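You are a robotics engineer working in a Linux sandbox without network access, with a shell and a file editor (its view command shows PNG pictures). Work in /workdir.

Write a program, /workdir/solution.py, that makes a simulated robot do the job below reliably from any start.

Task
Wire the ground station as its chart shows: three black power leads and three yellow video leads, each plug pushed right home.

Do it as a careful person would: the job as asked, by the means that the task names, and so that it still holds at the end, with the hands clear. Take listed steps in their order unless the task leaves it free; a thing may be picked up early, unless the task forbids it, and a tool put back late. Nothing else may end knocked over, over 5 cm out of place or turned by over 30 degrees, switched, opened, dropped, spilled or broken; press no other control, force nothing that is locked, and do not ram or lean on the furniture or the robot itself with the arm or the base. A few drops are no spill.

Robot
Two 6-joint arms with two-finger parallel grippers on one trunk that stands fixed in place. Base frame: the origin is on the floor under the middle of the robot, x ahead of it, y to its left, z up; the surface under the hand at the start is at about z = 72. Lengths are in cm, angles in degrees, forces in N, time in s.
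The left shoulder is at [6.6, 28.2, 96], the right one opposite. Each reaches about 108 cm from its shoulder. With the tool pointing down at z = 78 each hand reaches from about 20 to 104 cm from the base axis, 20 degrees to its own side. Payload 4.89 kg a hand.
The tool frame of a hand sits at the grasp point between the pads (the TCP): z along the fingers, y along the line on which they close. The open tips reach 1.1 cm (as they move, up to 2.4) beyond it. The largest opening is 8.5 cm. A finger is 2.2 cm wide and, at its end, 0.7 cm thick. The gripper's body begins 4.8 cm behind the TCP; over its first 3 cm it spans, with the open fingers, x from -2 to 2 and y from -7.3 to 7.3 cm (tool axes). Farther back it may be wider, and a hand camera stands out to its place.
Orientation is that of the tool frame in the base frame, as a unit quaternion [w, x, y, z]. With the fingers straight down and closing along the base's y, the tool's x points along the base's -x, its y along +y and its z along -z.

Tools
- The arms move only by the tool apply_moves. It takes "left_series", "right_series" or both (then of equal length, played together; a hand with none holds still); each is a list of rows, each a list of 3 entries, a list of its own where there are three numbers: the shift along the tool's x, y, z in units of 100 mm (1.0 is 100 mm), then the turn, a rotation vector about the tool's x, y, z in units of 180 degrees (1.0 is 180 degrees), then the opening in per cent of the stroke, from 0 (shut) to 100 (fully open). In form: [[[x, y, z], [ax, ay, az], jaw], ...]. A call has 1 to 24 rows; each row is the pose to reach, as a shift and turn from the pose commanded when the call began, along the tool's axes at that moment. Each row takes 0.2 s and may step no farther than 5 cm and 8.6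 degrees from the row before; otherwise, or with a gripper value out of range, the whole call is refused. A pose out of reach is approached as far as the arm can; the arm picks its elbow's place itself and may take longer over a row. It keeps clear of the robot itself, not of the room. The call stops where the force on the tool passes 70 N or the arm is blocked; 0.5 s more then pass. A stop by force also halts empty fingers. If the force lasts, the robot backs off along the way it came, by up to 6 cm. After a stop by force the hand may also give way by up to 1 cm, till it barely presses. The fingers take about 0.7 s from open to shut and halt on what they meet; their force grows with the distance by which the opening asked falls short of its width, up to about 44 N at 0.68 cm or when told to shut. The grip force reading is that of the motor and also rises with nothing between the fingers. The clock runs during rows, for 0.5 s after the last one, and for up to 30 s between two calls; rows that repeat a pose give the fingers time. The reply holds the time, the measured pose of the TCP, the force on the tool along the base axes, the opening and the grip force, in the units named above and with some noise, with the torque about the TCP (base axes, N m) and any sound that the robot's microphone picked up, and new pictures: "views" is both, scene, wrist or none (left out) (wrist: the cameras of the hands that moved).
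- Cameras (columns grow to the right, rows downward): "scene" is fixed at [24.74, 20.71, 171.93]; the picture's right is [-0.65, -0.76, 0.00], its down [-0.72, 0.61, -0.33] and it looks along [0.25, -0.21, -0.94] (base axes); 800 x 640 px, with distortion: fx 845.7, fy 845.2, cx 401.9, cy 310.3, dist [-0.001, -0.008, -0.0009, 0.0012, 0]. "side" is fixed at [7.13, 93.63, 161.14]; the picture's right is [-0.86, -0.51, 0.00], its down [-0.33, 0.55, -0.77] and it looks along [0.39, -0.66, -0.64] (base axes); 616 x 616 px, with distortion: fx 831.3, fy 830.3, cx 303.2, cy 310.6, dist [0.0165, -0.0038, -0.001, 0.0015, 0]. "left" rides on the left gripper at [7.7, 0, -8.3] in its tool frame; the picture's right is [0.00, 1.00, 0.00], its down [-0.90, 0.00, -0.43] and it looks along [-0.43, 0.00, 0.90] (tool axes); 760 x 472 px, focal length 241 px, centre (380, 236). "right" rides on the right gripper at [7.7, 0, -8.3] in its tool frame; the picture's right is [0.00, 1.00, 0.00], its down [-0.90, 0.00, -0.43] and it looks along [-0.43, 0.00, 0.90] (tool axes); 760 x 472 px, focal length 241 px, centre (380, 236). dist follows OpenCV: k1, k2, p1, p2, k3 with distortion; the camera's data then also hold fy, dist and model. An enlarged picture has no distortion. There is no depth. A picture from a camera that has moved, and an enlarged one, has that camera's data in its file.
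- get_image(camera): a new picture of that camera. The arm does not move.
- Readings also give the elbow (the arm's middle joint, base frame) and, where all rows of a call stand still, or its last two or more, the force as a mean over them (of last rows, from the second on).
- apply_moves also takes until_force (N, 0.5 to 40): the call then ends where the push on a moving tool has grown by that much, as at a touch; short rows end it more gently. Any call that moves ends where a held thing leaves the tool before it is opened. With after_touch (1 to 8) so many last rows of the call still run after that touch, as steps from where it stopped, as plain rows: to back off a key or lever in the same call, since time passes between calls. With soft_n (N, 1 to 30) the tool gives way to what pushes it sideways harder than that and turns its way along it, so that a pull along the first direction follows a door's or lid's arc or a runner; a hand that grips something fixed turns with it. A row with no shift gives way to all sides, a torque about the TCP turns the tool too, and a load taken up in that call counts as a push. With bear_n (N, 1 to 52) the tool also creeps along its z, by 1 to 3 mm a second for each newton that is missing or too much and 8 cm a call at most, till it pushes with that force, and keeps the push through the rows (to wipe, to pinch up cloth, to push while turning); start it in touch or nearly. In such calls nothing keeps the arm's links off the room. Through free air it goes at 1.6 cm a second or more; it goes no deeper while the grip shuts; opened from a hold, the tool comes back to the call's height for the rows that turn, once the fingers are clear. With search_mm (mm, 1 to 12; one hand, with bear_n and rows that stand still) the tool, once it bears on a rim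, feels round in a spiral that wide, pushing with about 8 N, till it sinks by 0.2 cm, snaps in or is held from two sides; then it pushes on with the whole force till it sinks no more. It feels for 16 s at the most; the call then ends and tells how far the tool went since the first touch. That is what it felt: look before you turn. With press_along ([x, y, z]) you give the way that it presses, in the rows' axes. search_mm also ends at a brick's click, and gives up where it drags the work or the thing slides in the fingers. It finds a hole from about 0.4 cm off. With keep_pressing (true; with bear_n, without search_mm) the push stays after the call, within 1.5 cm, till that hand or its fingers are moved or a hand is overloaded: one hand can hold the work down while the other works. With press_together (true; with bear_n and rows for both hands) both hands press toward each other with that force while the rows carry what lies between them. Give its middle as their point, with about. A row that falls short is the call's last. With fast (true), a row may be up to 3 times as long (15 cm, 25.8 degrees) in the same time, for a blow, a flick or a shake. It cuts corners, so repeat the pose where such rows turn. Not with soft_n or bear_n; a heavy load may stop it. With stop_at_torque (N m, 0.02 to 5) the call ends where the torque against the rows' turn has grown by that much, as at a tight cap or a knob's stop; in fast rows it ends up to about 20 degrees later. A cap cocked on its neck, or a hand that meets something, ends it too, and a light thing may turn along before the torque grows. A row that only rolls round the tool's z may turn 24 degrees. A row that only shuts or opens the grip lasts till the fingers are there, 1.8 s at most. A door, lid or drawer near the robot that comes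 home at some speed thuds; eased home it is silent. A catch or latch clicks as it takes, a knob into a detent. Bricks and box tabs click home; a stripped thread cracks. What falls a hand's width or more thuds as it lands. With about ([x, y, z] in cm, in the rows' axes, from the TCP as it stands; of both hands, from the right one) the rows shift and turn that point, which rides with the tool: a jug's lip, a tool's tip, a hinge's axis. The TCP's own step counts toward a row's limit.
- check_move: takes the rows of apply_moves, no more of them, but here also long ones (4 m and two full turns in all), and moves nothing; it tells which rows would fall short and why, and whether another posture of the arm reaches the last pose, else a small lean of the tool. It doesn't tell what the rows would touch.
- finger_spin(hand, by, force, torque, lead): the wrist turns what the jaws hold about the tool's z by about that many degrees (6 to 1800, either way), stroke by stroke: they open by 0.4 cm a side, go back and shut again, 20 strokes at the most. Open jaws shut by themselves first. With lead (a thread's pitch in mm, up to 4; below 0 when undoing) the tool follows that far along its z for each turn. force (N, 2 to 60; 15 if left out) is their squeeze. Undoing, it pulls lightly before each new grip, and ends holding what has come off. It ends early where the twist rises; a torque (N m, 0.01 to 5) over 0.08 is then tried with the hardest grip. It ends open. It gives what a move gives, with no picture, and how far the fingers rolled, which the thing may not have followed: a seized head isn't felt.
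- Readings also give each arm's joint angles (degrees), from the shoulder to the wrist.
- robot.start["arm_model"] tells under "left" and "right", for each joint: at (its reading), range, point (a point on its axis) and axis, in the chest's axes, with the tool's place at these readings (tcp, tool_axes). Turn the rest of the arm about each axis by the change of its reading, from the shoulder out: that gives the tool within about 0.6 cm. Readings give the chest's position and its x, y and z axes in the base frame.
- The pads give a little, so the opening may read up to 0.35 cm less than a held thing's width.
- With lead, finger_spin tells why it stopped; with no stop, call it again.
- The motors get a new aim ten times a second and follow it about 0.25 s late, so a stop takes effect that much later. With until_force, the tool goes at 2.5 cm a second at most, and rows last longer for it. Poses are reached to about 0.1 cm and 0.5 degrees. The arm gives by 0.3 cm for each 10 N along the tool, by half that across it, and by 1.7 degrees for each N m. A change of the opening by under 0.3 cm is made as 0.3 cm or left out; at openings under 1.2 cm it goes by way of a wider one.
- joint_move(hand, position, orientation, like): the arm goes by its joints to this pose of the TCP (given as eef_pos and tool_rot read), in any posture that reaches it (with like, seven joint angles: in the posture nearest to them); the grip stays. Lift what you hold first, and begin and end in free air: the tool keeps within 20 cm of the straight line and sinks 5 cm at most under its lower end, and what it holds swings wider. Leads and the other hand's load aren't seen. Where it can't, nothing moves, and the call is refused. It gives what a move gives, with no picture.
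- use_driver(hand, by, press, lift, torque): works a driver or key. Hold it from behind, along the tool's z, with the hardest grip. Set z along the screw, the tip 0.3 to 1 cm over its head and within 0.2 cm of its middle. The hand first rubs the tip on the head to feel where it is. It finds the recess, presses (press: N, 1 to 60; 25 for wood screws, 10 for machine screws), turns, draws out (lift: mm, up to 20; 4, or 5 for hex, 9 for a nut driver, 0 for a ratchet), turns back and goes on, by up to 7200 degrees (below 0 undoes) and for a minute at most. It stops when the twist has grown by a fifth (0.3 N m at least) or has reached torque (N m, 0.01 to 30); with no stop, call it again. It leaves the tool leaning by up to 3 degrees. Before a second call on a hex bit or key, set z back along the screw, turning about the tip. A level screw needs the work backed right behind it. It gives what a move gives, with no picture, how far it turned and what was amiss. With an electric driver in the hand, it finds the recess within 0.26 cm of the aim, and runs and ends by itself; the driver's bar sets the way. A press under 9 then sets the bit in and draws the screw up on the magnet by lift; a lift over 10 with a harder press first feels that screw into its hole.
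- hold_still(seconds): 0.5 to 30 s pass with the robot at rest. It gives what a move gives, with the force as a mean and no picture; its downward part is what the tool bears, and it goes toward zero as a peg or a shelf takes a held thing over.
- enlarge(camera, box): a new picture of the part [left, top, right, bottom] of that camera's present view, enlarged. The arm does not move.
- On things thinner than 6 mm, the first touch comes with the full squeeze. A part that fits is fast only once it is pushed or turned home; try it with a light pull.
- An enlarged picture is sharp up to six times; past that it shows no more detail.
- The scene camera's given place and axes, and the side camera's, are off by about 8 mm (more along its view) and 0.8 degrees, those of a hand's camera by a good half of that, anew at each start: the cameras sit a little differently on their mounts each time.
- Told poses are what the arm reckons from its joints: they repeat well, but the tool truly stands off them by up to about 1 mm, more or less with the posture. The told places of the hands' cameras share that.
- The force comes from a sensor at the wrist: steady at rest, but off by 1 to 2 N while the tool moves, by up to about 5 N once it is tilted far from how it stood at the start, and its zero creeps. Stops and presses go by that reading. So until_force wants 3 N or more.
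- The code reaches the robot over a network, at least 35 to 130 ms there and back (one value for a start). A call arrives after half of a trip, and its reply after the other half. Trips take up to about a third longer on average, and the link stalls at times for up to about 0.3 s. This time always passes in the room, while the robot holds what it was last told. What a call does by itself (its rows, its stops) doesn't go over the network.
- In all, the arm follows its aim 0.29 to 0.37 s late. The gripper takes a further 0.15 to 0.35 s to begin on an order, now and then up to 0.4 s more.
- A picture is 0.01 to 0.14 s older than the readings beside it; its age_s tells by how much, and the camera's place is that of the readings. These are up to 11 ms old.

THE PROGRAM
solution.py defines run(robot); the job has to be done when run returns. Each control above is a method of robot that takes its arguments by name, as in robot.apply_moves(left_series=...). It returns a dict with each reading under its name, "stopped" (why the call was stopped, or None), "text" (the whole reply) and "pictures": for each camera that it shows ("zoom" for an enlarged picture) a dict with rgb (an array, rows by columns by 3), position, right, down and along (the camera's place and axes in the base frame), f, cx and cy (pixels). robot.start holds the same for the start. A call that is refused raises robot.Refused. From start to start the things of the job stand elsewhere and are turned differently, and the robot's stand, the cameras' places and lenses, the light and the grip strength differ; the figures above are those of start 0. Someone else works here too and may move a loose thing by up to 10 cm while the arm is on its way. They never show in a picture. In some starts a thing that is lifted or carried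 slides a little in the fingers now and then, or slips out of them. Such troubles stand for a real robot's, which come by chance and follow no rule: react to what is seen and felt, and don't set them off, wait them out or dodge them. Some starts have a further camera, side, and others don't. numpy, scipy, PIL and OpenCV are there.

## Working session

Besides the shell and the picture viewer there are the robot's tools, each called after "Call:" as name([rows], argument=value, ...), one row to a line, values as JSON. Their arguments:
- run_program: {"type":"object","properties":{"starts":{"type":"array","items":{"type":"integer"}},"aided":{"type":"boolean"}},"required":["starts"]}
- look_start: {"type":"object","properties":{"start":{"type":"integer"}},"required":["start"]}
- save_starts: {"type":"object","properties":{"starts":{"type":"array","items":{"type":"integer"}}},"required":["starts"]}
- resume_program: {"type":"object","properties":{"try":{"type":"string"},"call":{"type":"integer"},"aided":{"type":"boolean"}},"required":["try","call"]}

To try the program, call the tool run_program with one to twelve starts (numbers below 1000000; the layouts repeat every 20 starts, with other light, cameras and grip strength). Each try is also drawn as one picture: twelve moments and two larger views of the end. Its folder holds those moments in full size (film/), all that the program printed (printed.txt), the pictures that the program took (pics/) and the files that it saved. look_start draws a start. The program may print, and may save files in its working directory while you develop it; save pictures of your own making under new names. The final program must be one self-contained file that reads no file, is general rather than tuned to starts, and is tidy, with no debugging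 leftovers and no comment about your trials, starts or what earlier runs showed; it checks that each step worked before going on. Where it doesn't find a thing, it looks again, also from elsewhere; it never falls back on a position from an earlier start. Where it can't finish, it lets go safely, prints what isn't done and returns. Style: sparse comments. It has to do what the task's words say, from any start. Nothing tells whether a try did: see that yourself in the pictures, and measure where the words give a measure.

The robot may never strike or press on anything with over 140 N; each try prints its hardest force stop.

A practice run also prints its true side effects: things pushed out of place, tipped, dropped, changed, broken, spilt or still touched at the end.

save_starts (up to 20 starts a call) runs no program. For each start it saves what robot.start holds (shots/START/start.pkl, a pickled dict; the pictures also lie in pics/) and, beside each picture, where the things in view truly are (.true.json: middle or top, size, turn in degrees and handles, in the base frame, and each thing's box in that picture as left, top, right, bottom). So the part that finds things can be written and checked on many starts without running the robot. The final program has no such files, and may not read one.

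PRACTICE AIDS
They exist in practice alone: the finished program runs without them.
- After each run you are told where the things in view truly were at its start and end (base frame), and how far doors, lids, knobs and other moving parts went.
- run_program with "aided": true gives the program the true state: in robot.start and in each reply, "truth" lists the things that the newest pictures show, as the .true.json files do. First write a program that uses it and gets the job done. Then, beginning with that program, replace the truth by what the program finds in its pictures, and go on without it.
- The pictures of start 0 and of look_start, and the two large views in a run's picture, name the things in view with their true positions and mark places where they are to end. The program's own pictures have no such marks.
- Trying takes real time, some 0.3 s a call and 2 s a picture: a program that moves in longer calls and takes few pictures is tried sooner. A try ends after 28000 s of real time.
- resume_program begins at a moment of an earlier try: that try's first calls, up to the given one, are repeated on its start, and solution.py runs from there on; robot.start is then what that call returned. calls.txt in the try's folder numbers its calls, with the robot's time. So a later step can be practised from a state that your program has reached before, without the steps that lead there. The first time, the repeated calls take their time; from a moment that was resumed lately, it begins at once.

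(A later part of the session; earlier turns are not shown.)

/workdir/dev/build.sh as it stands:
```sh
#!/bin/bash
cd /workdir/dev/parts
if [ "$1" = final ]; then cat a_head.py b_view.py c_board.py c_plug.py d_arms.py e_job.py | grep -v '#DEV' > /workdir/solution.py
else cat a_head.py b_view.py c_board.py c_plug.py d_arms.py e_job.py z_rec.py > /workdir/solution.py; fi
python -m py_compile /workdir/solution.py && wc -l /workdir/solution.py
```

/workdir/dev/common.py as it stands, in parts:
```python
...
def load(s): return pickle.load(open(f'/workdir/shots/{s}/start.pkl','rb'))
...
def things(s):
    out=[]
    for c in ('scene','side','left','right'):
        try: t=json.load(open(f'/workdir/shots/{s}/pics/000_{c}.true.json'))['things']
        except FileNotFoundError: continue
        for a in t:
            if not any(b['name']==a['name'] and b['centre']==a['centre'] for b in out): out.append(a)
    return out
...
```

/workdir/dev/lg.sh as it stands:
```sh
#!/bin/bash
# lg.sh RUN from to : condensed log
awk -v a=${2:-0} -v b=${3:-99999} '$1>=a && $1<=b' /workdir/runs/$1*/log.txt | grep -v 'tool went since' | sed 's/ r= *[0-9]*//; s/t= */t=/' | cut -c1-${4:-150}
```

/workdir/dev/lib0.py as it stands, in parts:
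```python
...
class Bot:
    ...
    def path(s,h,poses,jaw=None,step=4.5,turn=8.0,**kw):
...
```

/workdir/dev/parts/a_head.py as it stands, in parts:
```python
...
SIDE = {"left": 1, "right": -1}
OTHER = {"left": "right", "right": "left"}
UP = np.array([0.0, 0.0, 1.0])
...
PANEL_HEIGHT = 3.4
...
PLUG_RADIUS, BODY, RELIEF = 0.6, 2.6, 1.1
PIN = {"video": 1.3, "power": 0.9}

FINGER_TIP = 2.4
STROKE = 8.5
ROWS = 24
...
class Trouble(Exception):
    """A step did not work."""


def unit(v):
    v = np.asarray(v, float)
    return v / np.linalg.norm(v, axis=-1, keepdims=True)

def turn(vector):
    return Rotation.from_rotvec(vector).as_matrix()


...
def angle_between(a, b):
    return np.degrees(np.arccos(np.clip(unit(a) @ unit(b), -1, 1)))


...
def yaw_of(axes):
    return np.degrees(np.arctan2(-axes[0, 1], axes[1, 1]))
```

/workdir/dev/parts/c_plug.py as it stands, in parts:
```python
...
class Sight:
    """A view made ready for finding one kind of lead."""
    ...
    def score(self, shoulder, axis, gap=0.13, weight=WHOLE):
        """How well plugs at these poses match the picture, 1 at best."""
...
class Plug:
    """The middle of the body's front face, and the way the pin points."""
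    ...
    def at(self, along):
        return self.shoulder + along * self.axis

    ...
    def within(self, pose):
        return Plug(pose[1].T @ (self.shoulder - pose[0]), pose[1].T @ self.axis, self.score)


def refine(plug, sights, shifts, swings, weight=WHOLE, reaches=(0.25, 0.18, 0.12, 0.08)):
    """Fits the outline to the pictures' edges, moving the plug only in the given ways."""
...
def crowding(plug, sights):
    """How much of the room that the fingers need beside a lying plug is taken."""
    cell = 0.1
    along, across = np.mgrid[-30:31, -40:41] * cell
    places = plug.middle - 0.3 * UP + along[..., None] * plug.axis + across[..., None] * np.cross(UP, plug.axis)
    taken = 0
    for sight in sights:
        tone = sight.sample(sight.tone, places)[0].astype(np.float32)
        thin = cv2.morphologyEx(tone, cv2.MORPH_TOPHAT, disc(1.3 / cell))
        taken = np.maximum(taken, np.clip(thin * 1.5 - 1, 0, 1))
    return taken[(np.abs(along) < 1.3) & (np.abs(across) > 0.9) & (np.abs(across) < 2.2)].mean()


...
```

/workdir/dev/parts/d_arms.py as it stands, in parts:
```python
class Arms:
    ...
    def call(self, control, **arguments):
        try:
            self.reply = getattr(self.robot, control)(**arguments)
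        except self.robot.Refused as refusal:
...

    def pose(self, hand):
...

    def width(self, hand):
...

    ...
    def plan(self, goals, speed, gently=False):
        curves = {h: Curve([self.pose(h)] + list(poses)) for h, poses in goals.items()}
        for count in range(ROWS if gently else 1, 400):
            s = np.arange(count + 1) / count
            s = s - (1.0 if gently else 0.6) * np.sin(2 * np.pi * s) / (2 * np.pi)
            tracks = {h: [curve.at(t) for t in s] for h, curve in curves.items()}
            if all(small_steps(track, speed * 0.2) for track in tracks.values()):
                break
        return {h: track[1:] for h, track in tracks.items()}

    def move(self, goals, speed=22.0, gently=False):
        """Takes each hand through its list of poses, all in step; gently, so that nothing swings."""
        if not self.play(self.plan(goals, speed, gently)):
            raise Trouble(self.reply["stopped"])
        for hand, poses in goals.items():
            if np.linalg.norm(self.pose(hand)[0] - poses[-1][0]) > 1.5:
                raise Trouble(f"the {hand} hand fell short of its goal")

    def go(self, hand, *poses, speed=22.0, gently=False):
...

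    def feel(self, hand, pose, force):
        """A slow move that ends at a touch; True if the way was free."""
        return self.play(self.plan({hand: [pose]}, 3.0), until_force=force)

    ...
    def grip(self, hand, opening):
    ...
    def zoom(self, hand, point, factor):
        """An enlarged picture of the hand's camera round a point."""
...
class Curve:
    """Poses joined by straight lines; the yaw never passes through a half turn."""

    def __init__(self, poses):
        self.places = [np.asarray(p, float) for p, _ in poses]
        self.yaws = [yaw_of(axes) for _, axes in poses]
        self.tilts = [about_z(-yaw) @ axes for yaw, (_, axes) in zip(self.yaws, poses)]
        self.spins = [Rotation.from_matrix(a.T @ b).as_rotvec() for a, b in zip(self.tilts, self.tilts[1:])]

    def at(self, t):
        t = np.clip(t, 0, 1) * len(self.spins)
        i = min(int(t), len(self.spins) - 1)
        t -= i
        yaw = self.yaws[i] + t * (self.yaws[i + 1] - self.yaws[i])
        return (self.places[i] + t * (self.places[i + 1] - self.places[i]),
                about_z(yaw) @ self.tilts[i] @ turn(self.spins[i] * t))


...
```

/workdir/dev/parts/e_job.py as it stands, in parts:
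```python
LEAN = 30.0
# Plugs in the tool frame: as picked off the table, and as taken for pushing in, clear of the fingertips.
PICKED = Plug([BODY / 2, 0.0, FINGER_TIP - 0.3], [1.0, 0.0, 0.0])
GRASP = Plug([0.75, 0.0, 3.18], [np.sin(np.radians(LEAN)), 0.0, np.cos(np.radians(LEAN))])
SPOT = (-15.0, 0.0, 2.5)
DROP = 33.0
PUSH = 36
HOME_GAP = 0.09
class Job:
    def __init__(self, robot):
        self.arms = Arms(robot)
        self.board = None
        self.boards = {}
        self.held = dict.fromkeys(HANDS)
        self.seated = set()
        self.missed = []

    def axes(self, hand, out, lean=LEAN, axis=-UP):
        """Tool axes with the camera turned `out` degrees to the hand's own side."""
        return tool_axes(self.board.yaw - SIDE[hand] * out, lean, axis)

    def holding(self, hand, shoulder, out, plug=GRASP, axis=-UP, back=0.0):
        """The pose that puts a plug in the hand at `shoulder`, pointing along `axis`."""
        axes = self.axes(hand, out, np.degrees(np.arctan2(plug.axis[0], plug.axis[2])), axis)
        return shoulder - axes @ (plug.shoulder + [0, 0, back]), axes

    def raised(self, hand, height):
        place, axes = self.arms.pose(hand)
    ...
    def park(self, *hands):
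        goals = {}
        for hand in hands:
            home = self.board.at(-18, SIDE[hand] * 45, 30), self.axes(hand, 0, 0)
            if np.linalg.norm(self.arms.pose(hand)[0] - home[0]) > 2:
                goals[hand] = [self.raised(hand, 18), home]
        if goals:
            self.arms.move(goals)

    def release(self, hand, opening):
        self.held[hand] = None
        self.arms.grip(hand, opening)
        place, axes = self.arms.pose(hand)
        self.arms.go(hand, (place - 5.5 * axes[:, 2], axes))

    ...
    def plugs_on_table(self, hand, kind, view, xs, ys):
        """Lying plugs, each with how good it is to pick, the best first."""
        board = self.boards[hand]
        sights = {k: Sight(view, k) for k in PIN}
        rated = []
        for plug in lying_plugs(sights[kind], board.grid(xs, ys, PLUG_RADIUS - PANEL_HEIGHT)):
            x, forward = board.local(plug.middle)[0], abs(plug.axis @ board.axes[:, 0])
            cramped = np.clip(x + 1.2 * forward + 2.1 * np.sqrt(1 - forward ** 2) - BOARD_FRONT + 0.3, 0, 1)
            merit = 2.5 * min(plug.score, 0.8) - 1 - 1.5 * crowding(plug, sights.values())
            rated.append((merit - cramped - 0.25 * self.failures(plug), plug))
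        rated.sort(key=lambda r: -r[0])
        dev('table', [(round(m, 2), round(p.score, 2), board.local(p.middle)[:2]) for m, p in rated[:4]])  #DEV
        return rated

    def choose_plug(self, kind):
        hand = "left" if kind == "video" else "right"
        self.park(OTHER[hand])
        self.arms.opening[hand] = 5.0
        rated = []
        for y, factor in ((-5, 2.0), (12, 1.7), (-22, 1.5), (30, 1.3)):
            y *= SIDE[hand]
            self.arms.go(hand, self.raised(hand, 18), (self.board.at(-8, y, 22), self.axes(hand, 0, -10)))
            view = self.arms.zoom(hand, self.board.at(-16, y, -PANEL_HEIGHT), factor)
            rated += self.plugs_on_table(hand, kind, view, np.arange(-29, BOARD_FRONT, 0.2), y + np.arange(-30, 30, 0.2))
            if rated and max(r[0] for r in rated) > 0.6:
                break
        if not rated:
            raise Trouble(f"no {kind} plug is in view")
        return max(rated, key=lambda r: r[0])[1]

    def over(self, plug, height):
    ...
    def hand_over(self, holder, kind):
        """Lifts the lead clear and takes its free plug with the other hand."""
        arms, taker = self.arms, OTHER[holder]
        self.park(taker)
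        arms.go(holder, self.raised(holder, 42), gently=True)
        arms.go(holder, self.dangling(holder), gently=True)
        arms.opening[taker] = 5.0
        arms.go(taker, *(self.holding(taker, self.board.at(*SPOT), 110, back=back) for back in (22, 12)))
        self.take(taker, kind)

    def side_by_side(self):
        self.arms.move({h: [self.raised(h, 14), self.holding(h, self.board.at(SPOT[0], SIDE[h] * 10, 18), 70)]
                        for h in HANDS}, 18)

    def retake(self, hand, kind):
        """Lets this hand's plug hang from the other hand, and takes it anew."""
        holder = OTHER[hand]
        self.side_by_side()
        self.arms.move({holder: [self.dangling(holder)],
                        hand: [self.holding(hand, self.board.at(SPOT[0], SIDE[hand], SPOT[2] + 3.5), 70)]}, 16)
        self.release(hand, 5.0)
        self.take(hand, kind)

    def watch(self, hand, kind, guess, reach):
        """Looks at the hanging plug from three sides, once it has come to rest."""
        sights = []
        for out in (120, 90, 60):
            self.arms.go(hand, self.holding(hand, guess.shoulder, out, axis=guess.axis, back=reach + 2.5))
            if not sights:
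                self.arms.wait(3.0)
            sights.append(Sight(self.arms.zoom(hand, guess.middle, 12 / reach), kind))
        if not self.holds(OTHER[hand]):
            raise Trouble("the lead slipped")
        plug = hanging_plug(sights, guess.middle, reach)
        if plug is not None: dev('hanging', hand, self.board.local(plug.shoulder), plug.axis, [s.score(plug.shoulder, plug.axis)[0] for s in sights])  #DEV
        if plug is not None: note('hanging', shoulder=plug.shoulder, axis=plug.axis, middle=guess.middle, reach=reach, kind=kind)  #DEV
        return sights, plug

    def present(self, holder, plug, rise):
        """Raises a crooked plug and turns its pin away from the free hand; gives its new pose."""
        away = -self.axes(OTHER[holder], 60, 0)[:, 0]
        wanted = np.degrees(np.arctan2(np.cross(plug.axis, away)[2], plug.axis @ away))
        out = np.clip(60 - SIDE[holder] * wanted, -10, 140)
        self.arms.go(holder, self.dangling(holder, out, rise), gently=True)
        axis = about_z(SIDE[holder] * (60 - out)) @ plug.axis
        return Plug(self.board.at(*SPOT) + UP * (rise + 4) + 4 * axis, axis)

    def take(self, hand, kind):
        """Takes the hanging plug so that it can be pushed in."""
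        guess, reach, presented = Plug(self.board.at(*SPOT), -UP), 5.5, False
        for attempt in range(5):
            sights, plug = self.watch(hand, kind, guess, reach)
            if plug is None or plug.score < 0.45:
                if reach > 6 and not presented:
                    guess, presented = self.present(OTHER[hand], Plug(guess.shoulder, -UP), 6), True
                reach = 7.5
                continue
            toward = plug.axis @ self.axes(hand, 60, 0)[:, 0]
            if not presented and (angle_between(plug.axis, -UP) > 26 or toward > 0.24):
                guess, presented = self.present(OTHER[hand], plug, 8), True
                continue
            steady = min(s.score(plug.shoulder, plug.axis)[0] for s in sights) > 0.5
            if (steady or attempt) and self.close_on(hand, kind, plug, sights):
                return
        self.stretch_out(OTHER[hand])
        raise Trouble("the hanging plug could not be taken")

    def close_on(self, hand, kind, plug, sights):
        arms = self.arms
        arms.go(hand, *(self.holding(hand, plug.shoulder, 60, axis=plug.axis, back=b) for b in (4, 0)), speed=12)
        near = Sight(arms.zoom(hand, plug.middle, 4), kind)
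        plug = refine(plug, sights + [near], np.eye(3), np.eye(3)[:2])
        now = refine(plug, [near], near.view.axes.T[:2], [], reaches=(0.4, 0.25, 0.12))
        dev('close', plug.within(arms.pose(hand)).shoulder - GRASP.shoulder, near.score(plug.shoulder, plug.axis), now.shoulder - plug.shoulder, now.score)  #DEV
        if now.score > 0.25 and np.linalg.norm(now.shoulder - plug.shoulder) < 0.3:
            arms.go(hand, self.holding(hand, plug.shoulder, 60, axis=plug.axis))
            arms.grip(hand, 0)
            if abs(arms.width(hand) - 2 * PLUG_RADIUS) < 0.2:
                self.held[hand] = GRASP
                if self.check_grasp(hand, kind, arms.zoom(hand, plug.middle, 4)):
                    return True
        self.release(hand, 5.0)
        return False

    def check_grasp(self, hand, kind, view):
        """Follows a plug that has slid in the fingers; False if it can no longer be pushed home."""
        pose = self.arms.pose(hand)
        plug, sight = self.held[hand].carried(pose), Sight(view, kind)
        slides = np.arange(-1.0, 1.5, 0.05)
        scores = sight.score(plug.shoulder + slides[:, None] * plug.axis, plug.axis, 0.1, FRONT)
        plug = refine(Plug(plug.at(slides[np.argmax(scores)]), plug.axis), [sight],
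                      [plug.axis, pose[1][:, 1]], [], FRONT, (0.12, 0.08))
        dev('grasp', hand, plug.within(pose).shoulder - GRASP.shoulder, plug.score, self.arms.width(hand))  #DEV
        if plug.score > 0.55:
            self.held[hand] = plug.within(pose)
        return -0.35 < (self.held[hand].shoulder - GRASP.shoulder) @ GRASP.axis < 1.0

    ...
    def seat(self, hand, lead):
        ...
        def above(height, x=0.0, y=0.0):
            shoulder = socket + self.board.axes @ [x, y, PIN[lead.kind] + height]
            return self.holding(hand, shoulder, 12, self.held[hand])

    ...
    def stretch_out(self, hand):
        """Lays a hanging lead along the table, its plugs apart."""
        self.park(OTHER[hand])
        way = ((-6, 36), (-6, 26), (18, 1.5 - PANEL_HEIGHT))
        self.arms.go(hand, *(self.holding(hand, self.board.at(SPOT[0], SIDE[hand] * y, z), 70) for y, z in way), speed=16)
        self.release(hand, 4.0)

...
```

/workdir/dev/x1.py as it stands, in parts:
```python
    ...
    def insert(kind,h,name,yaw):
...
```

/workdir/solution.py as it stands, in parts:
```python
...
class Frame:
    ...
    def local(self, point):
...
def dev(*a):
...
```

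```bash
cd /workdir; grep -n -i 'trouble\|short\|reach' runs/012_start3/log.txt | cut -c1-220 | head -20; grep -h ' socket ' runs/012*/log.txt | cut -c1-90 | awk '{$1="";$2="";$3="";print}' | head -50; python - <<'E'
import sys; sys.path.insert(0,'dev')
from common import *
print(sorted(set(t['name'] for t in things(0))))
print(json.load(open('shots/0/pics/000_scene.true.json')).keys())
E
cat runs/012_start6/printed.txt | head; ls runs/012_start6
```

```text
20: 122 t=  241 r= 230 TROUBLE advance the hanging plug could not be taken
58: 293 t=  590 r= 536 TROUBLE advance the hanging plug could not be taken
63: 324 t=  670 r= 595    [watch] right hand out of reach, approached as far as the arm can: row 4 (row 4: the arm would meet the robot's body; 
64: 324 t=  670 r= 595 TROUBLE advance the right hand fell short of its goal
65: 327 t=  679 r= 601    [park] right hand out of reach, approached as far as the arm can: row 1 (row 1: the arm would meet the robot's body; 
66: 327 t=  679 r= 601 TROUBLE advance the right hand fell short of its goal
67: 329 t=  686 r= 605    [park] right hand out of reach, approached as far as the arm can: row 22 (row 22: the arm would meet the robot's body
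68: 330 t=  686 r= 606    [park] right hand out of reach, approached as far as the arm can: row 1 (row 1: the arm would meet the robot's body; 
69: 330 t=  686 r= 606 TROUBLE advance the right hand fell short of its goal
70: 332 t=  693 r= 610    [park] right hand out of reach, approached as far as the arm can: row 22 (row 22: the arm would meet the robot's body
71: 333 t=  694 r= 611    [park] right hand out of reach, approached as far as the arm can: row 1 (row 1: the arm would meet the robot's body; 
72: 333 t=  694 r= 611 TROUBLE advance the right hand fell short of its goal
73: 335 t=  701 r= 615    [park] right hand out of reach, approached as far as the arm can: row 22 (row 22: the arm would meet the robot's body
74: 336 t=  702 r= 616    [park] right hand out of reach, approached as far as the arm can: row 1 (row 1: the arm would meet the robot's body; 
75: 336 t=  702 r= 616 TROUBLE advance the right hand fell short of its goal
76: 338 t=  709 r= 619    [park] right hand out of reach, approached as far as the arm can: row 22 (row 22: the arm would meet the robot's body
77: 339 t=  710 r= 620    [park] right hand out of reach, approached as far as the arm can: row 1 (row 1: the arm would meet the robot's body; 
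78: 339 t=  710 r= 620 TROUBLE advance the right hand fell short of its goal
79: 341 t=  716 r= 624    [park] right hand out of reach, approached as far as the arm can: row 22 (row 22: the arm would meet the robot's body
80: 342 t=  718 r= 625    [park] right hand out of reach, approached as far as the arm can: row 1 (row 1: the arm would meet the robot's body; 
   r= 491 socket IN A [-0.02 -0.02 0.00]
   r= 514 socket blue VIDEO [-0.11 0.05 0.00]
   r= 663 socket IN B [0.03 -0.03 0.00]
   r= 689 socket red VIDEO [-0.15 0.05 0.00]
   r= 820 socket OUT [0.09 0.06 0.00]
   r= 843 socket monitor VIDEO [-0.01 -0.02 0.00]
   r= 947 socket hub 5 V [0.03 -0.01 0.00]
   r= 973 socket blue 5 V [-0.15 -0.00 0.00]
   r=1338 socket hub 9 V [0.02 -0.03 0.00]
   r=1359 socket red 9 V [-0.15 -0.02 0.00]
   r=1496 socket hub 12 V [0.04 -0.00 0.00]
   r=1519 socket monitor 12 V [-0.03 -0.03 0.00]
   r= 345 socket IN A [-0.01 -0.03 0.00]
   r= 371 socket blue VIDEO [0.04 -0.02 0.00]
   r= 326 socket IN A [0.01 0.01 0.00]
   r= 352 socket blue VIDEO [0.03 -0.01 0.00]
   r= 470 socket IN B [-0.00 0.01 0.00]
   r= 494 socket red VIDEO [0.04 -0.02 0.00]
   r= 779 socket OUT [-0.03 -0.02 0.00]
   r= 805 socket monitor VIDEO [-0.01 0.01 0.00]
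   r= 960 socket hub 5 V [-0.03 0.01 0.00]
   r=1048 socket hub 5 V [-0.01 0.04 0.00]
   r=1074 socket blue 5 V [-0.01 -0.01 0.00]
   r=1182 socket hub 9 V [-0.04 0.00 0.00]
   r=1209 socket red 9 V [0.01 0.01 0.00]
   r= 346 socket IN A [0.01 -0.04 0.00]
   r= 371 socket blue VIDEO [-0.07 0.03 0.00]
   r= 473 socket IN B [-0.03 -0.03 0.00]
   r= 496 socket red VIDEO [-0.11 0.02 0.00]
   r= 786 socket OUT [-0.02 0.02 0.00]
   r= 811 socket monitor VIDEO [-0.05 -0.03 0.00]
   r=1110 socket hub 5 V [0.02 0.01 0.00]
   r=1138 socket blue 5 V [-0.09 -0.00 0.00]
   r=1242 socket hub 9 V [-0.04 -0.01 0.00]
   r=1266 socket red 9 V [-0.10 0.03 0.00]
   r=1572 socket hub 12 V [-0.03 -0.01 0.00]
   r=1596 socket monitor 12 V [-0.09 -0.02 0.00]
['power lead', 'power plug', 'video lead', 'video plug']
dict_keys(['time_s', 'things'])
advance: the hanging plug could not be taken
advance: the hanging plug could not be taken
advance: the hanging plug could not be taken
advance: the hanging plug could not be taken
calls.txt
film
film.png
log.txt
pics
printed.txt
rec.pkl
solution.py
```

```bash
cd /workdir; cp -r dev/parts dev/parts_v2; python - <<'E'
import re
def sub(path, pairs):
    s=open(path).read()
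    for a,b in pairs:
        assert s.count(a)==1,(path,a,s.count(a))
        s=s.replace(a,b)
    open(path,'w').write(s)

sub('dev/parts/a_head.py',[
('''    """A step did not work."""
''','''    """A step did not work."""


class OutOfReach(Trouble):
    """An arm did not get to its goal."""
'''),
('FINGER_TIP = 2.4\n','FINGER_CORNER = np.array([1.1, 0.0, 2.4])\n'),
])
sub('dev/parts/c_plug.py',[
('np.clip(thin * 1.5 - 1, 0, 1)','np.clip((thin - 1.2) * 1.5, 0, 1)'),
])
sub('dev/parts/d_arms.py',[
('Curve([self.pose(h)] + list(poses))','Curve([self.pose(h)] + list(poses), -60 * SIDE[h])'),
('raise Trouble(f"the {hand} hand fell short','raise OutOfReach(f"the {hand} hand fell short'),
('''    def feel(self''','''    def unfold(self, hand, pose):
        """Goes to a pose by the joints, into a posture like the one at the start."""
        x, y, z, w = Rotation.from_matrix(pose[1]).as_quat().tolist()
        self.call("joint_move", hand=hand, position=pose[0].tolist(), orientation=[w, x, y, z],
                  like=list(self.robot.start[hand + "_joint angles"]))

    def feel(self'''),
('''    """Poses joined by straight lines; the yaw never passes through a half turn."""

    def __init__(self, poses):''','''    """Poses joined by straight lines; the yaw stays within a half turn of `middle`."""

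    def __init__(self, poses, middle):'''),
('[yaw_of(axes) for _, axes in poses]','[(yaw_of(axes) - middle + 180) % 360 - 180 + middle for _, axes in poses]'),
])
sub('dev/parts/e_job.py',[
('''LEAN = 30.0
# Plugs in the tool frame: as picked off the table, and as taken for pushing in, clear of the fingertips.
PICKED = Plug([BODY / 2, 0.0, FINGER_TIP - 0.3], [1.0, 0.0, 0.0])
GRASP = Plug([0.75, 0.0, 3.18], [np.sin(np.radians(LEAN)), 0.0, np.cos(np.radians(LEAN))])
SPOT = (-15.0, 0.0, 2.5)
DROP = 33.0
''','''def grasp(degrees):
    """A plug in the tool frame, fit for pushing in: at a slant to the fingers and clear of their tips."""
    axis = turn([0, np.radians(degrees), 0]) @ UP
    through = 1.88 * UP
    return Plug(through + axis * ((FINGER_CORNER - through) @ axis + 0.5), axis)


def slant(plug):
    return np.degrees(np.arctan2(plug.axis[0], plug.axis[2]))


GRASP = grasp(30)
PICKED = Plug([BODY / 2, 0.0, FINGER_CORNER[2] - 0.3], [1.0, 0.0, 0.0])
DROP = 34.0
'''),
('''    def axes(self, hand, out, lean=LEAN, axis=-UP):''','''    def spot(self, aside=0.0, height=2.5):
        """Places round the point before the board where plugs are taken as they hang."""
        return self.board.at(-15, np.clip(-self.board.origin[1], -10, 10) + aside, height)

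    def axes(self, hand, out, lean=0.0, axis=-UP):'''),
('''    def holding(self, hand, shoulder, out, plug=GRASP, axis=-UP, back=0.0):
        """The pose that puts a plug in the hand at `shoulder`, pointing along `axis`."""
        axes = self.axes(hand, out, np.degrees(np.arctan2(plug.axis[0], plug.axis[2])), axis)
        return shoulder - axes @ (plug.shoulder + [0, 0, back]), axes
''','''    def holding(self, hand, shoulder, out, plug=None, axis=-UP, back=0.0):
        """The pose that puts a plug in the hand at `shoulder`, pointing along `axis`."""
        plug = plug or self.held[hand] or GRASP
        axes = self.axes(hand, out, slant(plug), axis)
        return shoulder - axes @ (plug.shoulder + [0, 0, back]), axes

    def trailing(self, hand, place, out):
        """The pose that holds a plug near level, its cord hanging down from `place`.

        A sharper bend would leave a kink in the cord.
        """
        plug = self.held[hand] or PICKED
        axes = self.axes(hand, out, slant(plug) - 67)
        return place - axes @ plug.at(-BODY - RELIEF) + 3.8 * self.axes(hand, out)[:, 0], axes
'''),
('''self.axes(hand, 0, 0)
            if np''','''self.axes(hand, 0)
            if np'''),
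('''        if goals:
            self.arms.move(goals)

    def release''','''        try:
            if goals:
                self.arms.move(goals)
        except OutOfReach:
            for hand, poses in goals.items():
                self.arms.unfold(hand, poses[-1])

    def release'''),
('{k: Sight(view, k) for k in PIN}','{k: Sight(view, k, lying=True) for k in PIN}'),
('''        hand = "left" if kind == "video" else "right"
        self.park(OTHER[hand])
        self.arms.opening[hand] = 5.0
        rated = []
        for y, factor in ((-5, 2.0), (12, 1.7), (-22, 1.5), (30, 1.3)):
            y *= SIDE[hand]
''','''        first = "left" if kind == "video" else "right"
        rated = []
        for hand, y, factor in ((first, -5, 2.0), (OTHER[first], 20, 1.7), (first, 12, 1.5), (first, 28, 1.3)):
            y *= SIDE[hand]
            self.park(OTHER[hand])
            self.arms.opening[hand] = 5.0
'''),
('''        self.missed = []

    def dangling(self, hand, out=60, rise=0.0):
        """The pose at which the lead's other plug hangs at the hand-over spot.

        The held plug is kept near level, since a sharp bend leaves a kink in the cord.
        """
        plug, lean = (PICKED, 0) if self.held[hand] is None else (GRASP, LEAN - 65)
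        axes = self.axes(hand, out, lean)
        cord = axes @ plug.at(-BODY - RELIEF) - 3 * self.axes(hand, out, 0)[:, 0]
        return self.board.at(*SPOT) + UP * (DROP + rise) - cord, axes
''','''        self.missed = []
        # Drawn out lengthwise, a lead does not lift others that lie across it.
        y = np.clip(self.board.local(plug.middle)[1] + SIDE[hand] * 16, -16, 16)
        arms.go(hand, self.over(plug, 2.5), speed=10)
        arms.go(hand, self.trailing(hand, self.board.at(-13, y, 18), 80), speed=10)
        arms.go(hand, self.dangling(hand), gently=True)

    def dangling(self, hand, out=60, rise=0.0):
        """The pose at which the lead's other plug hangs at the spot."""
        return self.trailing(hand, self.spot() + UP * (DROP + rise), out)
'''),
('''        arms.go(holder, self.raised(holder, 42), gently=True)
        arms.go(holder, self.dangling(holder), gently=True)
''','''        if np.linalg.norm(arms.pose(holder)[0] - self.dangling(holder)[0]) > 2:
            arms.go(holder, self.raised(holder, 42), gently=True)
            arms.go(holder, self.dangling(holder), gently=True)
'''),
('self.holding(taker, self.board.at(*SPOT), 110, back=back)','self.holding(taker, self.spot(), 110, back=back)'),
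('''self.holding(h, self.board.at(SPOT[0], SIDE[h] * 10, 18), 70)]''','''self.holding(h, self.spot(SIDE[h] * 10, 18), 70)]'''),
('''self.board.at(SPOT[0], SIDE[hand], SPOT[2] + 3.5), 70)''','''self.spot(SIDE[hand], 6), 70)'''),
('''    def watch(self, hand, kind, guess, reach):''','''    def toward(self, hand, plug, out=60):
        """By how many degrees a hanging plug's pin points toward the hand."""
        return np.degrees(np.arctan2(plug.axis @ self.axes(hand, out)[:, 0], -plug.axis[2]))

    def grasp_for(self, hand, plug, out=60, lean=36):
        """The grasp at which the hand leans clear of the cord that the plug hangs from."""
        toward = self.toward(hand, plug, out)
        return grasp(max(min(np.clip(lean + toward, 15, 44), 60 + toward), 0))

    def watch(self, hand, kind, guess, reach):'''),
('''            self.arms.go(hand, self.holding(hand, guess.shoulder, out, axis=guess.axis, back=reach + 2.5))
''','''            hold = self.grasp_for(hand, guess, out)
            self.arms.go(hand, self.holding(hand, guess.shoulder, out, hold, guess.axis, reach + 2.5))
'''),
('-self.axes(OTHER[holder], 60, 0)[:, 0]','-self.axes(OTHER[holder], 60)[:, 0]'),
('Plug(self.board.at(*SPOT) + UP * (rise + 4) + 4 * axis, axis)','Plug(self.spot() + UP * (rise + 4) + 4 * axis, axis)'),
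('''        guess, reach, presented = Plug(self.board.at(*SPOT), -UP), 5.5, False
''','''        guess, reach, lean, presented = Plug(self.spot(), -UP), 5.5, 36, False
'''),
('''            toward = plug.axis @ self.axes(hand, 60, 0)[:, 0]
            if not presented and (angle_between(plug.axis, -UP) > 26 or toward > 0.24):''','''            if not presented and (angle_between(plug.axis, -UP) > 26 or self.toward(hand, plug) > 12):'''),
('''            if (steady or attempt) and self.close_on(hand, kind, plug, sights):
                return
''','''            if steady or attempt:
                if self.close_on(hand, kind, plug, sights, self.grasp_for(hand, plug, lean=lean)):
                    return
                lean = 44
'''),
('''    def close_on(self, hand, kind, plug, sights):
        arms = self.arms
        arms.go(hand, *(self.holding(hand, plug.shoulder, 60, axis=plug.axis, back=b) for b in (4, 0)), speed=12)
        near = Sight(arms.zoom(hand, plug.middle, 4), kind)
        plug = refine(plug, sights + [near], np.eye(3), np.eye(3)[:2])
        now = refine(plug, [near], near.view.axes.T[:2], [], reaches=(0.4, 0.25, 0.12))
        dev('close', plug.within(arms.pose(hand)).shoulder - GRASP.shoulder, near.score(plug.shoulder, plug.axis), now.shoulder - plug.shoulder, now.score)  #DEV
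        if now.score > 0.25 and np.linalg.norm(now.shoulder - plug.shoulder) < 0.3:
            arms.go(hand, self.holding(hand, plug.shoulder, 60, axis=plug.axis))
            arms.grip(hand, 0)
            if abs(arms.width(hand) - 2 * PLUG_RADIUS) < 0.2:
                self.held[hand] = GRASP
''','''    def close_on(self, hand, kind, plug, sights, hold):
        arms = self.arms
        arms.go(hand, *(self.holding(hand, plug.shoulder, 60, hold, plug.axis, back) for back in (4, 0)), speed=12)
        near = Sight(arms.zoom(hand, plug.middle, 4), kind)
        now = refine(plug, [near], near.view.axes.T[:2], [], reaches=(0.4, 0.25, 0.12))
        dev('close', 'slant', slant(hold), 'toward', self.toward(hand, plug), near.score(plug.shoulder, plug.axis), now.shoulder - plug.shoulder, now.score)  #DEV
        if now.score > 0.25 and np.linalg.norm(now.shoulder - plug.shoulder) < 0.3:
            plug = refine(plug, sights + [near], np.eye(3), np.eye(3)[:2])
            arms.go(hand, self.holding(hand, plug.shoulder, 60, hold, plug.axis))
            arms.grip(hand, 0)
            if abs(arms.width(hand) - 2 * PLUG_RADIUS) < 0.2:
                self.held[hand] = hold
'''),
('''plug.within(pose).shoulder - GRASP.shoulder, plug.score''','''plug.within(pose).shoulder - grasp(slant(self.held[hand])).shoulder, plug.score'''),
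('''        return -0.35 < (self.held[hand].shoulder - GRASP.shoulder) @ GRASP.axis < 1.0''','''        return 0.15 < (self.held[hand].shoulder - FINGER_CORNER) @ self.held[hand].axis < 1.5'''),
('return self.holding(hand, shoulder, 12, self.held[hand])','return self.holding(hand, shoulder, 12)'),
('''        way = ((-6, 36), (-6, 26), (18, 1.5 - PANEL_HEIGHT))
        self.arms.go(hand, *(self.holding(hand, self.board.at(SPOT[0], SIDE[hand] * y, z), 70) for y, z in way), speed=16)
''','''        way = ((-10, 38), (-10, 28), (10, 3 - PANEL_HEIGHT))
        self.arms.go(hand, *(self.trailing(hand, self.board.at(-14, SIDE[hand] * y, z), 85) for y, z in way), speed=14)
'''),
])
E
dev/build.sh; grep -n 'SPOT\|LEAN\|FINGER_TIP' solution.py; dev/lg.sh 012_start5 570 620
```

```text
1151 /workdir/solution.py
 572 t=1156 gap blue 5 V -0.02
 575 t=1164 LEAD power red 9 V hub 9 V
 578 t=1174 table ((0.99, 0.80, [-20.91 4.92]), (0.70, 0.75, [-15.46 11.64]), (0.21, 0.48, [-23.84 6.37]), (0.04, 0.55, [-17.94 11.83]))
 581 t=1182 table ((0.99, 0.83, [-24.37 5.17]), (0.97, 0.82, [-20.92 4.90]))
 585 t=1189 picked right [-20.92 4.90 -2.80] 1.23
 586 t=1194    [hand_over] heard: thud, thud, thud
 596 t=1220 hanging left [-15.09 1.04 1.00] [-0.02 -0.01 -1.00] (0.98, 0.95, 0.92)
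 598 t=1222 close [-0.08 0.05 0.00] [0.88] [0.00 0.00 0.00] 0.88
 601 t=1225 grasp left [0.05 -0.00 0.09] 0.99 1.19
 612 t=1245 hanging right [-14.55 -0.10 2.21] [-0.17 0.00 -0.98] (0.96, 0.94, 0.91)
 614 t=1248 close [0.02 -0.02 0.07] [0.83] [-0.02 0.01 -0.00] 0.82
 617 t=1250 grasp right [-0.02 0.01 -0.04] 0.99 1.23
```

Call:
run_program(starts=[0,3,5,9,10,11], aided=true)

```text
start 0: the program ran to its end; ended at 1011 s after 464 calls; force stops 0; side effects: none; picture: runs/013_start0/film.png
truly, at the start (base frame, cm): power lead middle [39.0, 26.1, 72.3]; power plug middle [36.0, 16.2, 72.6], turned -159.0 degrees; power plug middle [39.1, 15.6, 72.6], turned -118.0 degrees; power lead middle [43.0, 12.2, 72.3]; power plug middle [43.3, 1.8, 72.6], turned -128.0 degrees; power plug middle [46.7, 2.5, 72.6], turned -30.0 degrees; power lead middle [54.3, 15.9, 72.2]; power plug middle [51.5, 6.2, 72.6], turned -103.0 degrees; power plug middle [54.8, 5.3, 72.6], turned -38.0 degrees; video lead middle [37.5, -11.2, 72.3]; video plug middle [35.3, -0.8, 72.6], turned -31.0 degrees; video plug middle [38.7, -0.6, 72.6], turned -143.0 degrees; video lead middle [43.7, -15.7, 72.3]; video plug middle [43.4, -5.1, 72.6], turned -42.0 degrees; video plug middle [46.8, -5.5, 72.6], turned -154.0 degrees; video lead middle [53.3, -12.7, 72.2]
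truly, at the end (base frame, cm): power lead middle [65.4, 8.1, 84.5]; power plug middle [60.4, 4.3, 76.8], turned 111.0 degrees; power plug middle [60.6, 12.5, 76.8], turned -92.0 degrees; power lead middle [63.8, 10.2, 83.9]; power plug middle [60.6, 20.5, 76.8], turned -72.0 degrees; power plug middle [60.4, -0.5, 76.8], turned 129.0 degrees; power lead middle [56.2, -12.7, 82.2]; power plug middle [60.8, -20.0, 76.8], turned 91.0 degrees; power plug middle [60.4, -5.3, 76.8], turned -59.0 degrees; video lead middle [69.2, 8.6, 86.0]; video plug middle [65.6, 12.5, 76.6], turned 68.0 degrees; video plug middle [66.7, 4.3, 76.6], turned -85.0 degrees; video lead middle [62.8, 9.9, 78.8]; video plug middle [65.6, 20.5, 76.6], turned 104.0 degrees; video plug middle [66.7, -0.5, 76.6], turned -120.0 degrees; video lead middle [59.5, -6.6, 79.1]

start 3: the program ran to its end; ended at 1019 s after 455 calls; force stops 0; side effects: none; picture: runs/013_start3/film.png
truly, at the start (base frame, cm): power lead middle [33.2, 12.1, 72.4]; power plug middle [31.0, 1.9, 72.6], turned 1.0 degrees; power plug middle [34.7, 1.6, 72.6], turned 162.0 degrees; power lead middle [33.1, 4.7, 72.3]; power plug middle [35.3, -5.4, 72.6], turned -150.0 degrees; power plug middle [38.4, -4.2, 72.6], turned -9.0 degrees; power lead middle [48.5, 6.5, 72.3]; power plug middle [46.0, -3.6, 72.6], turned -91.0 degrees; power plug middle [49.4, -3.8, 72.6], turned -97.0 degrees; video lead middle [34.5, -28.6, 72.3]; video plug middle [31.7, -18.4, 72.6], turned -28.0 degrees; video plug middle [35.0, -18.0, 72.6], turned -140.0 degrees; video lead middle [40.0, -25.8, 72.3]; video plug middle [38.3, -15.3, 72.6], turned -30.0 degrees; video plug middle [41.7, -15.3, 72.6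], turned -151.0 degrees; video lead middle [44.1, -32.9, 72.3]
truly, at the end (base frame, cm): power lead middle [59.6, -0.4, 82.3]; power plug middle [55.6, 10.6, 76.8], turned -138.0 degrees; power plug middle [55.4, -10.5, 76.8], turned 78.0 degrees; power lead middle [60.4, 1.2, 82.2]; power plug middle [55.6, 2.5, 76.8], turned -75.0 degrees; power plug middle [55.4, -5.7, 76.8], turned 128.0 degrees; power lead middle [52.7, -22.7, 85.3]; power plug middle [55.8, -30.0, 76.8], turned 96.0 degrees; power plug middle [55.3, -15.3, 76.8], turned -73.0 degrees; video lead middle [66.6, -2.5, 83.4]; video plug middle [60.6, 2.5, 76.6], turned 66.0 degrees; video plug middle [61.7, -5.7, 76.6], turned -90.0 degrees; video lead middle [63.4, -22.7, 82.5]; video plug middle [55.8, -24.0, 76.6], turned -107.0 degrees; video plug middle [61.7, -15.3, 76.6], turned 51.0 degrees; video lead middle [57.0, -0.1, 79.1]

start 5: the program ran to its end; ended at 2296 s after 861 calls; force stops 0; side effects: none; picture: runs/013_start5/film.png
truly, at the start (base frame, cm): power lead middle [50.7, 19.5, 72.3]; power plug middle [46.0, 9.8, 72.6], turned -20.0 degrees; power plug middle [49.5, 9.5, 72.6], turned -31.0 degrees; power lead middle [56.0, 26.1, 72.3]; power plug middle [53.0, 16.3, 72.7], turned 57.0 degrees; power plug middle [56.2, 15.7, 72.6], turned -29.0 degrees; power lead middle [60.0, 16.8, 72.2]; power plug middle [60.5, 6.2, 72.6], turned -121.0 degrees; power plug middle [63.6, 7.4, 72.6], turned 0.0 degrees; video lead middle [50.0, -14.7, 72.3]; video plug middle [45.5, -5.0, 72.6], turned 14.0 degrees; video plug middle [48.8, -4.2, 72.6], turned 16.0 degrees; video lead middle [50.4, -18.6, 72.5]; video plug middle [53.1, -8.0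, 72.6], turned -16.0 degrees; video plug middle [57.8, -10.8, 72.6], turned -27.0 degrees; video lead middle [64.0, -17.6, 72.2]
truly, at the end (base frame, cm): power lead middle [54.3, 4.6, 72.3]; power plug middle [46.7, 11.8, 72.6], turned 95.0 degrees; power plug middle [45.5, 9.5, 72.6], turned -174.0 degrees; power lead middle [74.3, 15.5, 83.1]; power plug middle [70.6, 25.5, 76.8], turned -68.0 degrees; power plug middle [70.4, 4.5, 76.8], turned 127.0 degrees; power lead middle [68.8, 13.3, 86.4]; power plug middle [70.4, 9.3, 76.8], turned 93.0 degrees; power plug middle [70.6, 17.5, 76.8], turned -92.0 degrees; video lead middle [80.8, 13.4, 84.7]; video plug middle [75.6, 17.5, 76.6], turned 66.0 degrees; video plug middle [76.7, 9.3, 76.6], turned -80.0 degrees; video lead middle [75.2, -7.4, 79.1]; video plug middle [76.7, -0.3, 76.6], turned 142.0 degrees; video plug middle [70.8, -9.0, 76.6], turned 104.0 degrees; video lead middle [73.5, 14.4, 79.9]
advance: stopped in row 12 (right hand): the held thing left the tool; the commanded pose is now the measured one
advance: something lies under the fingers
advance: something lies under the fingers
advance: something lies under the fingers
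advance: something lies under the fingers
advance: something lies under the fingers
advance: something lies under the fingers
advance: the fingers did not close on one plug
advance: something lies under the fingers
advance: something lies under the fingers
advance: the plug is not where it was seen
advance: the plug is not where it was seen
advance: the plug is not where it was seen
advance: something lies under the fingers
advance: the plug is not where it was seen
advance: the plug is not where it was seen
advance: the plug is not where it was seen
advance: the plug is not where it was seen
advance: something lies under the fingers
advance: the plug is not where it was seen
advance: something lies under the fingers
advance: something lies under the fingers
advance: something lies under the fingers
advance: something lies under the fingers
advance: the plug is not where it was seen
Not done: the power lead from hub 12 V to monitor 12 V.

start 9: the program ran to its end; ended at 965 s after 441 calls; force stops 0; side effects: none; picture: runs/013_start9/film.png
truly, at the start (base frame, cm): power lead middle [36.7, 15.2, 72.3]; power plug middle [34.9, 4.9, 72.6], turned -87.0 degrees; power plug middle [38.3, 4.9, 72.6], turned -93.0 degrees; power lead middle [46.4, 13.8, 72.3]; power plug middle [42.6, 4.1, 72.6], turned -99.0 degrees; power plug middle [45.9, 3.4, 72.6], turned -105.0 degrees; power lead middle [54.0, 14.2, 72.3]; power plug middle [52.4, 3.9, 72.6], turned -136.0 degrees; power plug middle [55.8, 3.9, 72.6], turned -2.0 degrees; video lead middle [39.6, -21.9, 72.3]; video plug middle [35.5, -12.1, 72.6], turned -58.0 degrees; video plug middle [38.8, -11.3, 72.6], turned -128.0 degrees; video lead middle [42.0, -13.3, 72.2]; video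 plug middle [39.6, -2.7, 72.6], turned -15.0 degrees; video plug middle [43.0, -3.0, 72.6], turned -168.0 degrees; video lead middle [54.1, -19.0, 72.2]
truly, at the end (base frame, cm): power lead middle [63.9, 8.6, 85.9]; power plug middle [60.4, 4.3, 76.8], turned 110.0 degrees; power plug middle [60.6, 12.5, 76.8], turned -88.0 degrees; power lead middle [62.8, 10.1, 84.8]; power plug middle [60.6, 20.5, 76.8], turned -68.0 degrees; power plug middle [60.4, -0.5, 76.8], turned 127.0 degrees; power lead middle [56.1, -12.5, 82.6]; power plug middle [60.8, -20.0, 76.8], turned 93.0 degrees; power plug middle [60.4, -5.3, 76.8], turned -69.0 degrees; video lead middle [67.3, 9.7, 85.2]; video plug middle [65.6, 20.5, 76.6], turned 73.0 degrees; video plug middle [66.7, -0.5, 76.6], turned -94.0 degrees; video lead middle [68.8, 8.4, 86.3]; video plug middle [65.6, 12.5, 76.6], turned 69.0 degrees; video plug middle [66.7, 4.3, 76.6], turned -78.0 degrees; video lead middle [60.0, -6.4, 80.0]

start 10: the program ran to its end; ended at 969 s after 441 calls; force stops 0; side effects: none; picture: runs/013_start10/film.png
truly, at the start (base frame, cm): power lead middle [42.1, 21.5, 72.3]; power plug middle [41.3, 11.1, 72.6], turned -82.0 degrees; power plug middle [44.7, 11.4, 72.6], turned -88.0 degrees; power lead middle [52.6, 24.9, 72.3]; power plug middle [49.2, 15.0, 72.6], turned 180.0 degrees; power plug middle [52.6, 14.5, 72.6], turned -22.0 degrees; power lead middle [56.2, 13.4, 72.2]; power plug middle [57.0, 2.9, 72.6], turned -142.0 degrees; power plug middle [60.1, 4.2, 72.6], turned -41.0 degrees; video lead middle [52.4, -6.5, 72.6]; video plug middle [47.7, 2.8, 72.6], turned -47.0 degrees; video plug middle [50.9, 3.9, 72.6], turned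 -134.0 degrees; video lead middle [45.2, -14.7, 72.3]; video plug middle [47.5, -4.3, 72.6], turned -101.0 degrees; video plug middle [50.7, -5.6, 72.6], turned -36.0 degrees; video lead middle [58.3, -17.3, 72.2]
truly, at the end (base frame, cm): power lead middle [70.9, 7.2, 82.5]; power plug middle [65.4, 4.3, 76.8], turned 125.0 degrees; power plug middle [65.5, 12.5, 76.8], turned -76.0 degrees; power lead middle [61.9, 10.2, 80.8]; power plug middle [65.4, -0.5, 76.8], turned 81.0 degrees; power plug middle [65.6, 20.5, 76.8], turned -62.0 degrees; power lead middle [64.6, -12.6, 86.2]; power plug middle [65.8, -20.0, 76.8], turned 99.0 degrees; power plug middle [65.4, -5.3, 76.8], turned -90.0 degrees; video lead middle [65.9, 7.7, 78.4]; video plug middle [70.6, 12.5, 76.6], turned 104.0 degrees; video plug middle [71.7, 4.3, 76.6], turned -105.0 degrees; video lead middle [64.7, -6.7, 78.8]; video plug middle [71.7, -5.3, 76.6], turned 98.0 degrees; video plug middle [65.8, -14.0, 76.6], turned -120.0 degrees; video lead middle [67.5, 9.7, 79.6]
advance: stopped in row 12 (right hand): the held thing left the tool; the commanded pose is now the measured one

start 11: the program ran to its end; ended at 886 s after 432 calls; force stops 0; side effects: none; picture: runs/013_start11/film.png
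truly, at the start (base frame, cm): power lead middle [32.7, 21.5, 72.3]; power plug middle [30.4, 11.3, 72.6], turned -90.0 degrees; power plug middle [33.8, 11.2, 72.6], turned -96.0 degrees; power lead middle [40.0, 13.9, 72.4]; power plug middle [35.3, 4.6, 72.6], turned 168.0 degrees; power plug middle [38.5, 3.7, 72.6], turned 156.0 degrees; power lead middle [43.1, 12.9, 72.3]; power plug middle [44.3, 2.6, 72.6], turned 11.0 degrees; power plug middle [47.4, 3.4, 72.6], turned 12.0 degrees; video lead middle [28.2, -22.0, 72.2]; video plug middle [31.7, -12.0, 72.6], turned 152.0 degrees; video plug middle [34.7, -13.6, 72.6], turned 149.0 degrees; video lead middle [35.2, -14.9, 72.3]; video plug middle [34.1, -4.3, 72.6], turned -98.0 degrees; video plug middle [37.5, -4.5, 72.6], turned -95.0 degrees; video lead middle [49.6, -23.5, 72.2]
truly, at the end (base frame, cm): power lead middle [55.1, 7.7, 86.8]; power plug middle [55.4, 4.3, 76.8], turned 97.0 degrees; power plug middle [55.6, 12.5, 76.8], turned -80.0 degrees; power lead middle [54.8, -12.6, 86.2]; power plug middle [55.8, -20.0, 76.8], turned 93.0 degrees; power plug middle [55.4, -5.3, 76.8], turned -78.0 degrees; power lead middle [59.0, 10.2, 84.0]; power plug middle [55.6, 20.5, 76.8], turned -26.0 degrees; power plug middle [55.4, -0.5, 76.8], turned 91.0 degrees; video lead middle [59.6, 9.9, 84.5]; video plug middle [60.6, 20.5, 76.6], turned 87.0 degrees; video plug middle [61.7, -0.5, 76.6], turned -100.0 degrees; video lead middle [57.6, 7.7, 85.6]; video plug middle [60.6, 12.5, 76.6], turned 74.0 degrees; video plug middle [61.7, 4.3, 76.6], turned -105.0 degrees; video lead middle [54.5, -6.5, 80.3]
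```

```bash
cd /workdir; grep -n LEAD runs/013_start5/log.txt; dev/lg.sh 013_start5 370 500 190
```

```text
3:  29 t=   67 r=  52 LEAD video blue VIDEO IN A
23:  97 t=  211 r= 209 LEAD video red VIDEO IN B
43: 163 t=  349 r= 357 LEAD video OUT monitor VIDEO
63: 232 t=  503 r= 511 LEAD power blue 5 V hub 5 V
85: 302 t=  667 r= 685 LEAD power red 9 V hub 9 V
105: 368 t=  808 r= 833 LEAD power hub 12 V monitor 12 V
179: 611 t= 1546 r=1209 LEAD power hub 12 V monitor 12 V
 371 t=818 table ((0.91, 0.84, [-24.63 6.78]), (0.74, 0.73, [-24.57 4.99]))
 376 t=836 table ((0.78, 0.90, [-24.66 6.89]), (0.74, 0.85, [-24.61 5.09]))
 379 t=841    [pick] stopped in row 6 (left hand): the force on the tool changed by as much as was asked; the commanded pose now li
 379 t=841 TROUBLE advance something lies under the fingers
 385 t=859 table ((0.71, 0.72, [-24.59 5.00]), (0.62, 0.79, [-24.62 6.75]))
 390 t=877 table ((0.76, 0.83, [-24.61 5.09]), (0.55, 0.89, [-24.63 6.85]))
 393 t=882    [pick] stopped in row 5 (left hand): the force on the tool changed by as much as was asked; the commanded pose now li
 393 t=882 TROUBLE advance something lies under the fingers
 399 t=900 table ((0.64, 0.82, [-24.56 6.73]), (0.32, 0.66, [-24.56 4.99]))
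 404 t=919 table ((0.53, 0.89, [-24.60 6.86]), (0.49, 0.86, [-24.61 5.10]))
 407 t=923    [pick] stopped in row 6 (left hand): the force on the tool changed by as much as was asked; the commanded pose now li
 407 t=923 TROUBLE advance something lies under the fingers
 413 t=942 table ((0.38, 0.81, [-24.55 6.74]), (0.37, 0.68, [-24.56 5.01]))
 417 t=957 table ((0.49, 0.73, [-24.49 5.14]), (0.15, 0.46, [-28.89 13.33]), (0.13, 0.45, [-29.07 10.40]), (-0.12, 0.62, [-24.49 6.85]))
 421 t=970 table ((0.49, 0.87, [-24.57 6.67]), (-0.11, 0.50, [-24.59 4.97]))
 423 t=973 table ()
 427 t=986 table ((0.50, 0.82, [-24.62 5.09]), (0.28, 0.89, [-24.62 6.83]))
 430 t=992    [pick] stopped in row 6 (left hand): the force on the tool changed by as much as was asked; the commanded pose now li
 430 t=992 TROUBLE advance something lies under the fingers
 436 t=1010 table ((0.24, 0.72, [-24.56 6.72]), (-0.02, 0.62, [-24.58 5.01]))
 440 t=1026 table ((0.24, 0.74, [-24.48 5.11]), (0.14, 0.46, [-28.72 12.15]), (-0.12, 0.63, [-24.50 6.83]))
 444 t=1039 table ((0.49, 0.91, [-24.55 6.64]), (-0.44, 0.47, [-24.58 4.95]))
 446 t=1042 table ()
 450 t=1055 table ((0.30, 0.90, [-24.61 6.82]), (0.26, 0.84, [-24.63 5.10]))
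 453 t=1060    [pick] stopped in row 6 (left hand): the force on the tool changed by as much as was asked; the commanded pose now li
 453 t=1060 TROUBLE advance something lies under the fingers
 459 t=1079 table ((0.16, 0.69, [-24.71 5.16]), (-0.01, 0.72, [-24.52 6.72]))
 463 t=1094 table ((0.30, 0.76, [-24.50 5.18]), (0.14, 0.46, [-28.73 12.21]), (-0.39, 0.62, [-24.45 6.85]))
 467 t=1107 table ((0.23, 0.89, [-24.51 6.65]), (-0.35, 0.51, [-24.62 5.02]))
 469 t=1110 table ()
 473 t=1123 table ((0.22, 0.81, [-24.64 5.14]), (0.03, 0.89, [-24.57 6.82]))
 476 t=1128    [pick] stopped in row 6 (left hand): the force on the tool changed by as much as was asked; the commanded pose now li
 476 t=1128 TROUBLE advance something lies under the fingers
 482 t=1147 table ((0.17, 0.81, [-24.53 6.71]), (-0.17, 0.66, [-24.63 5.06]))
 486 t=1162 table ((0.16, 0.46, [-28.85 11.14]), (0.04, 0.75, [-24.49 5.19]), (-0.38, 0.62, [-24.43 6.86]))
 490 t=1175 table ((0.23, 0.92, [-24.52 6.68]), (-0.53, 0.54, [-24.60 5.03]))
 492 t=1179 table ()
 496 t=1191 table ((0.04, 0.88, [-24.55 6.82]), (-0.00, 0.83, [-24.62 5.15]))
 499 t=1197    [pick] stopped in row 6 (left hand): the force on the tool changed by as much as was asked; the commanded pose now li
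 500 t=1198 picked left [-24.41 6.81 -2.81] 0.00
```

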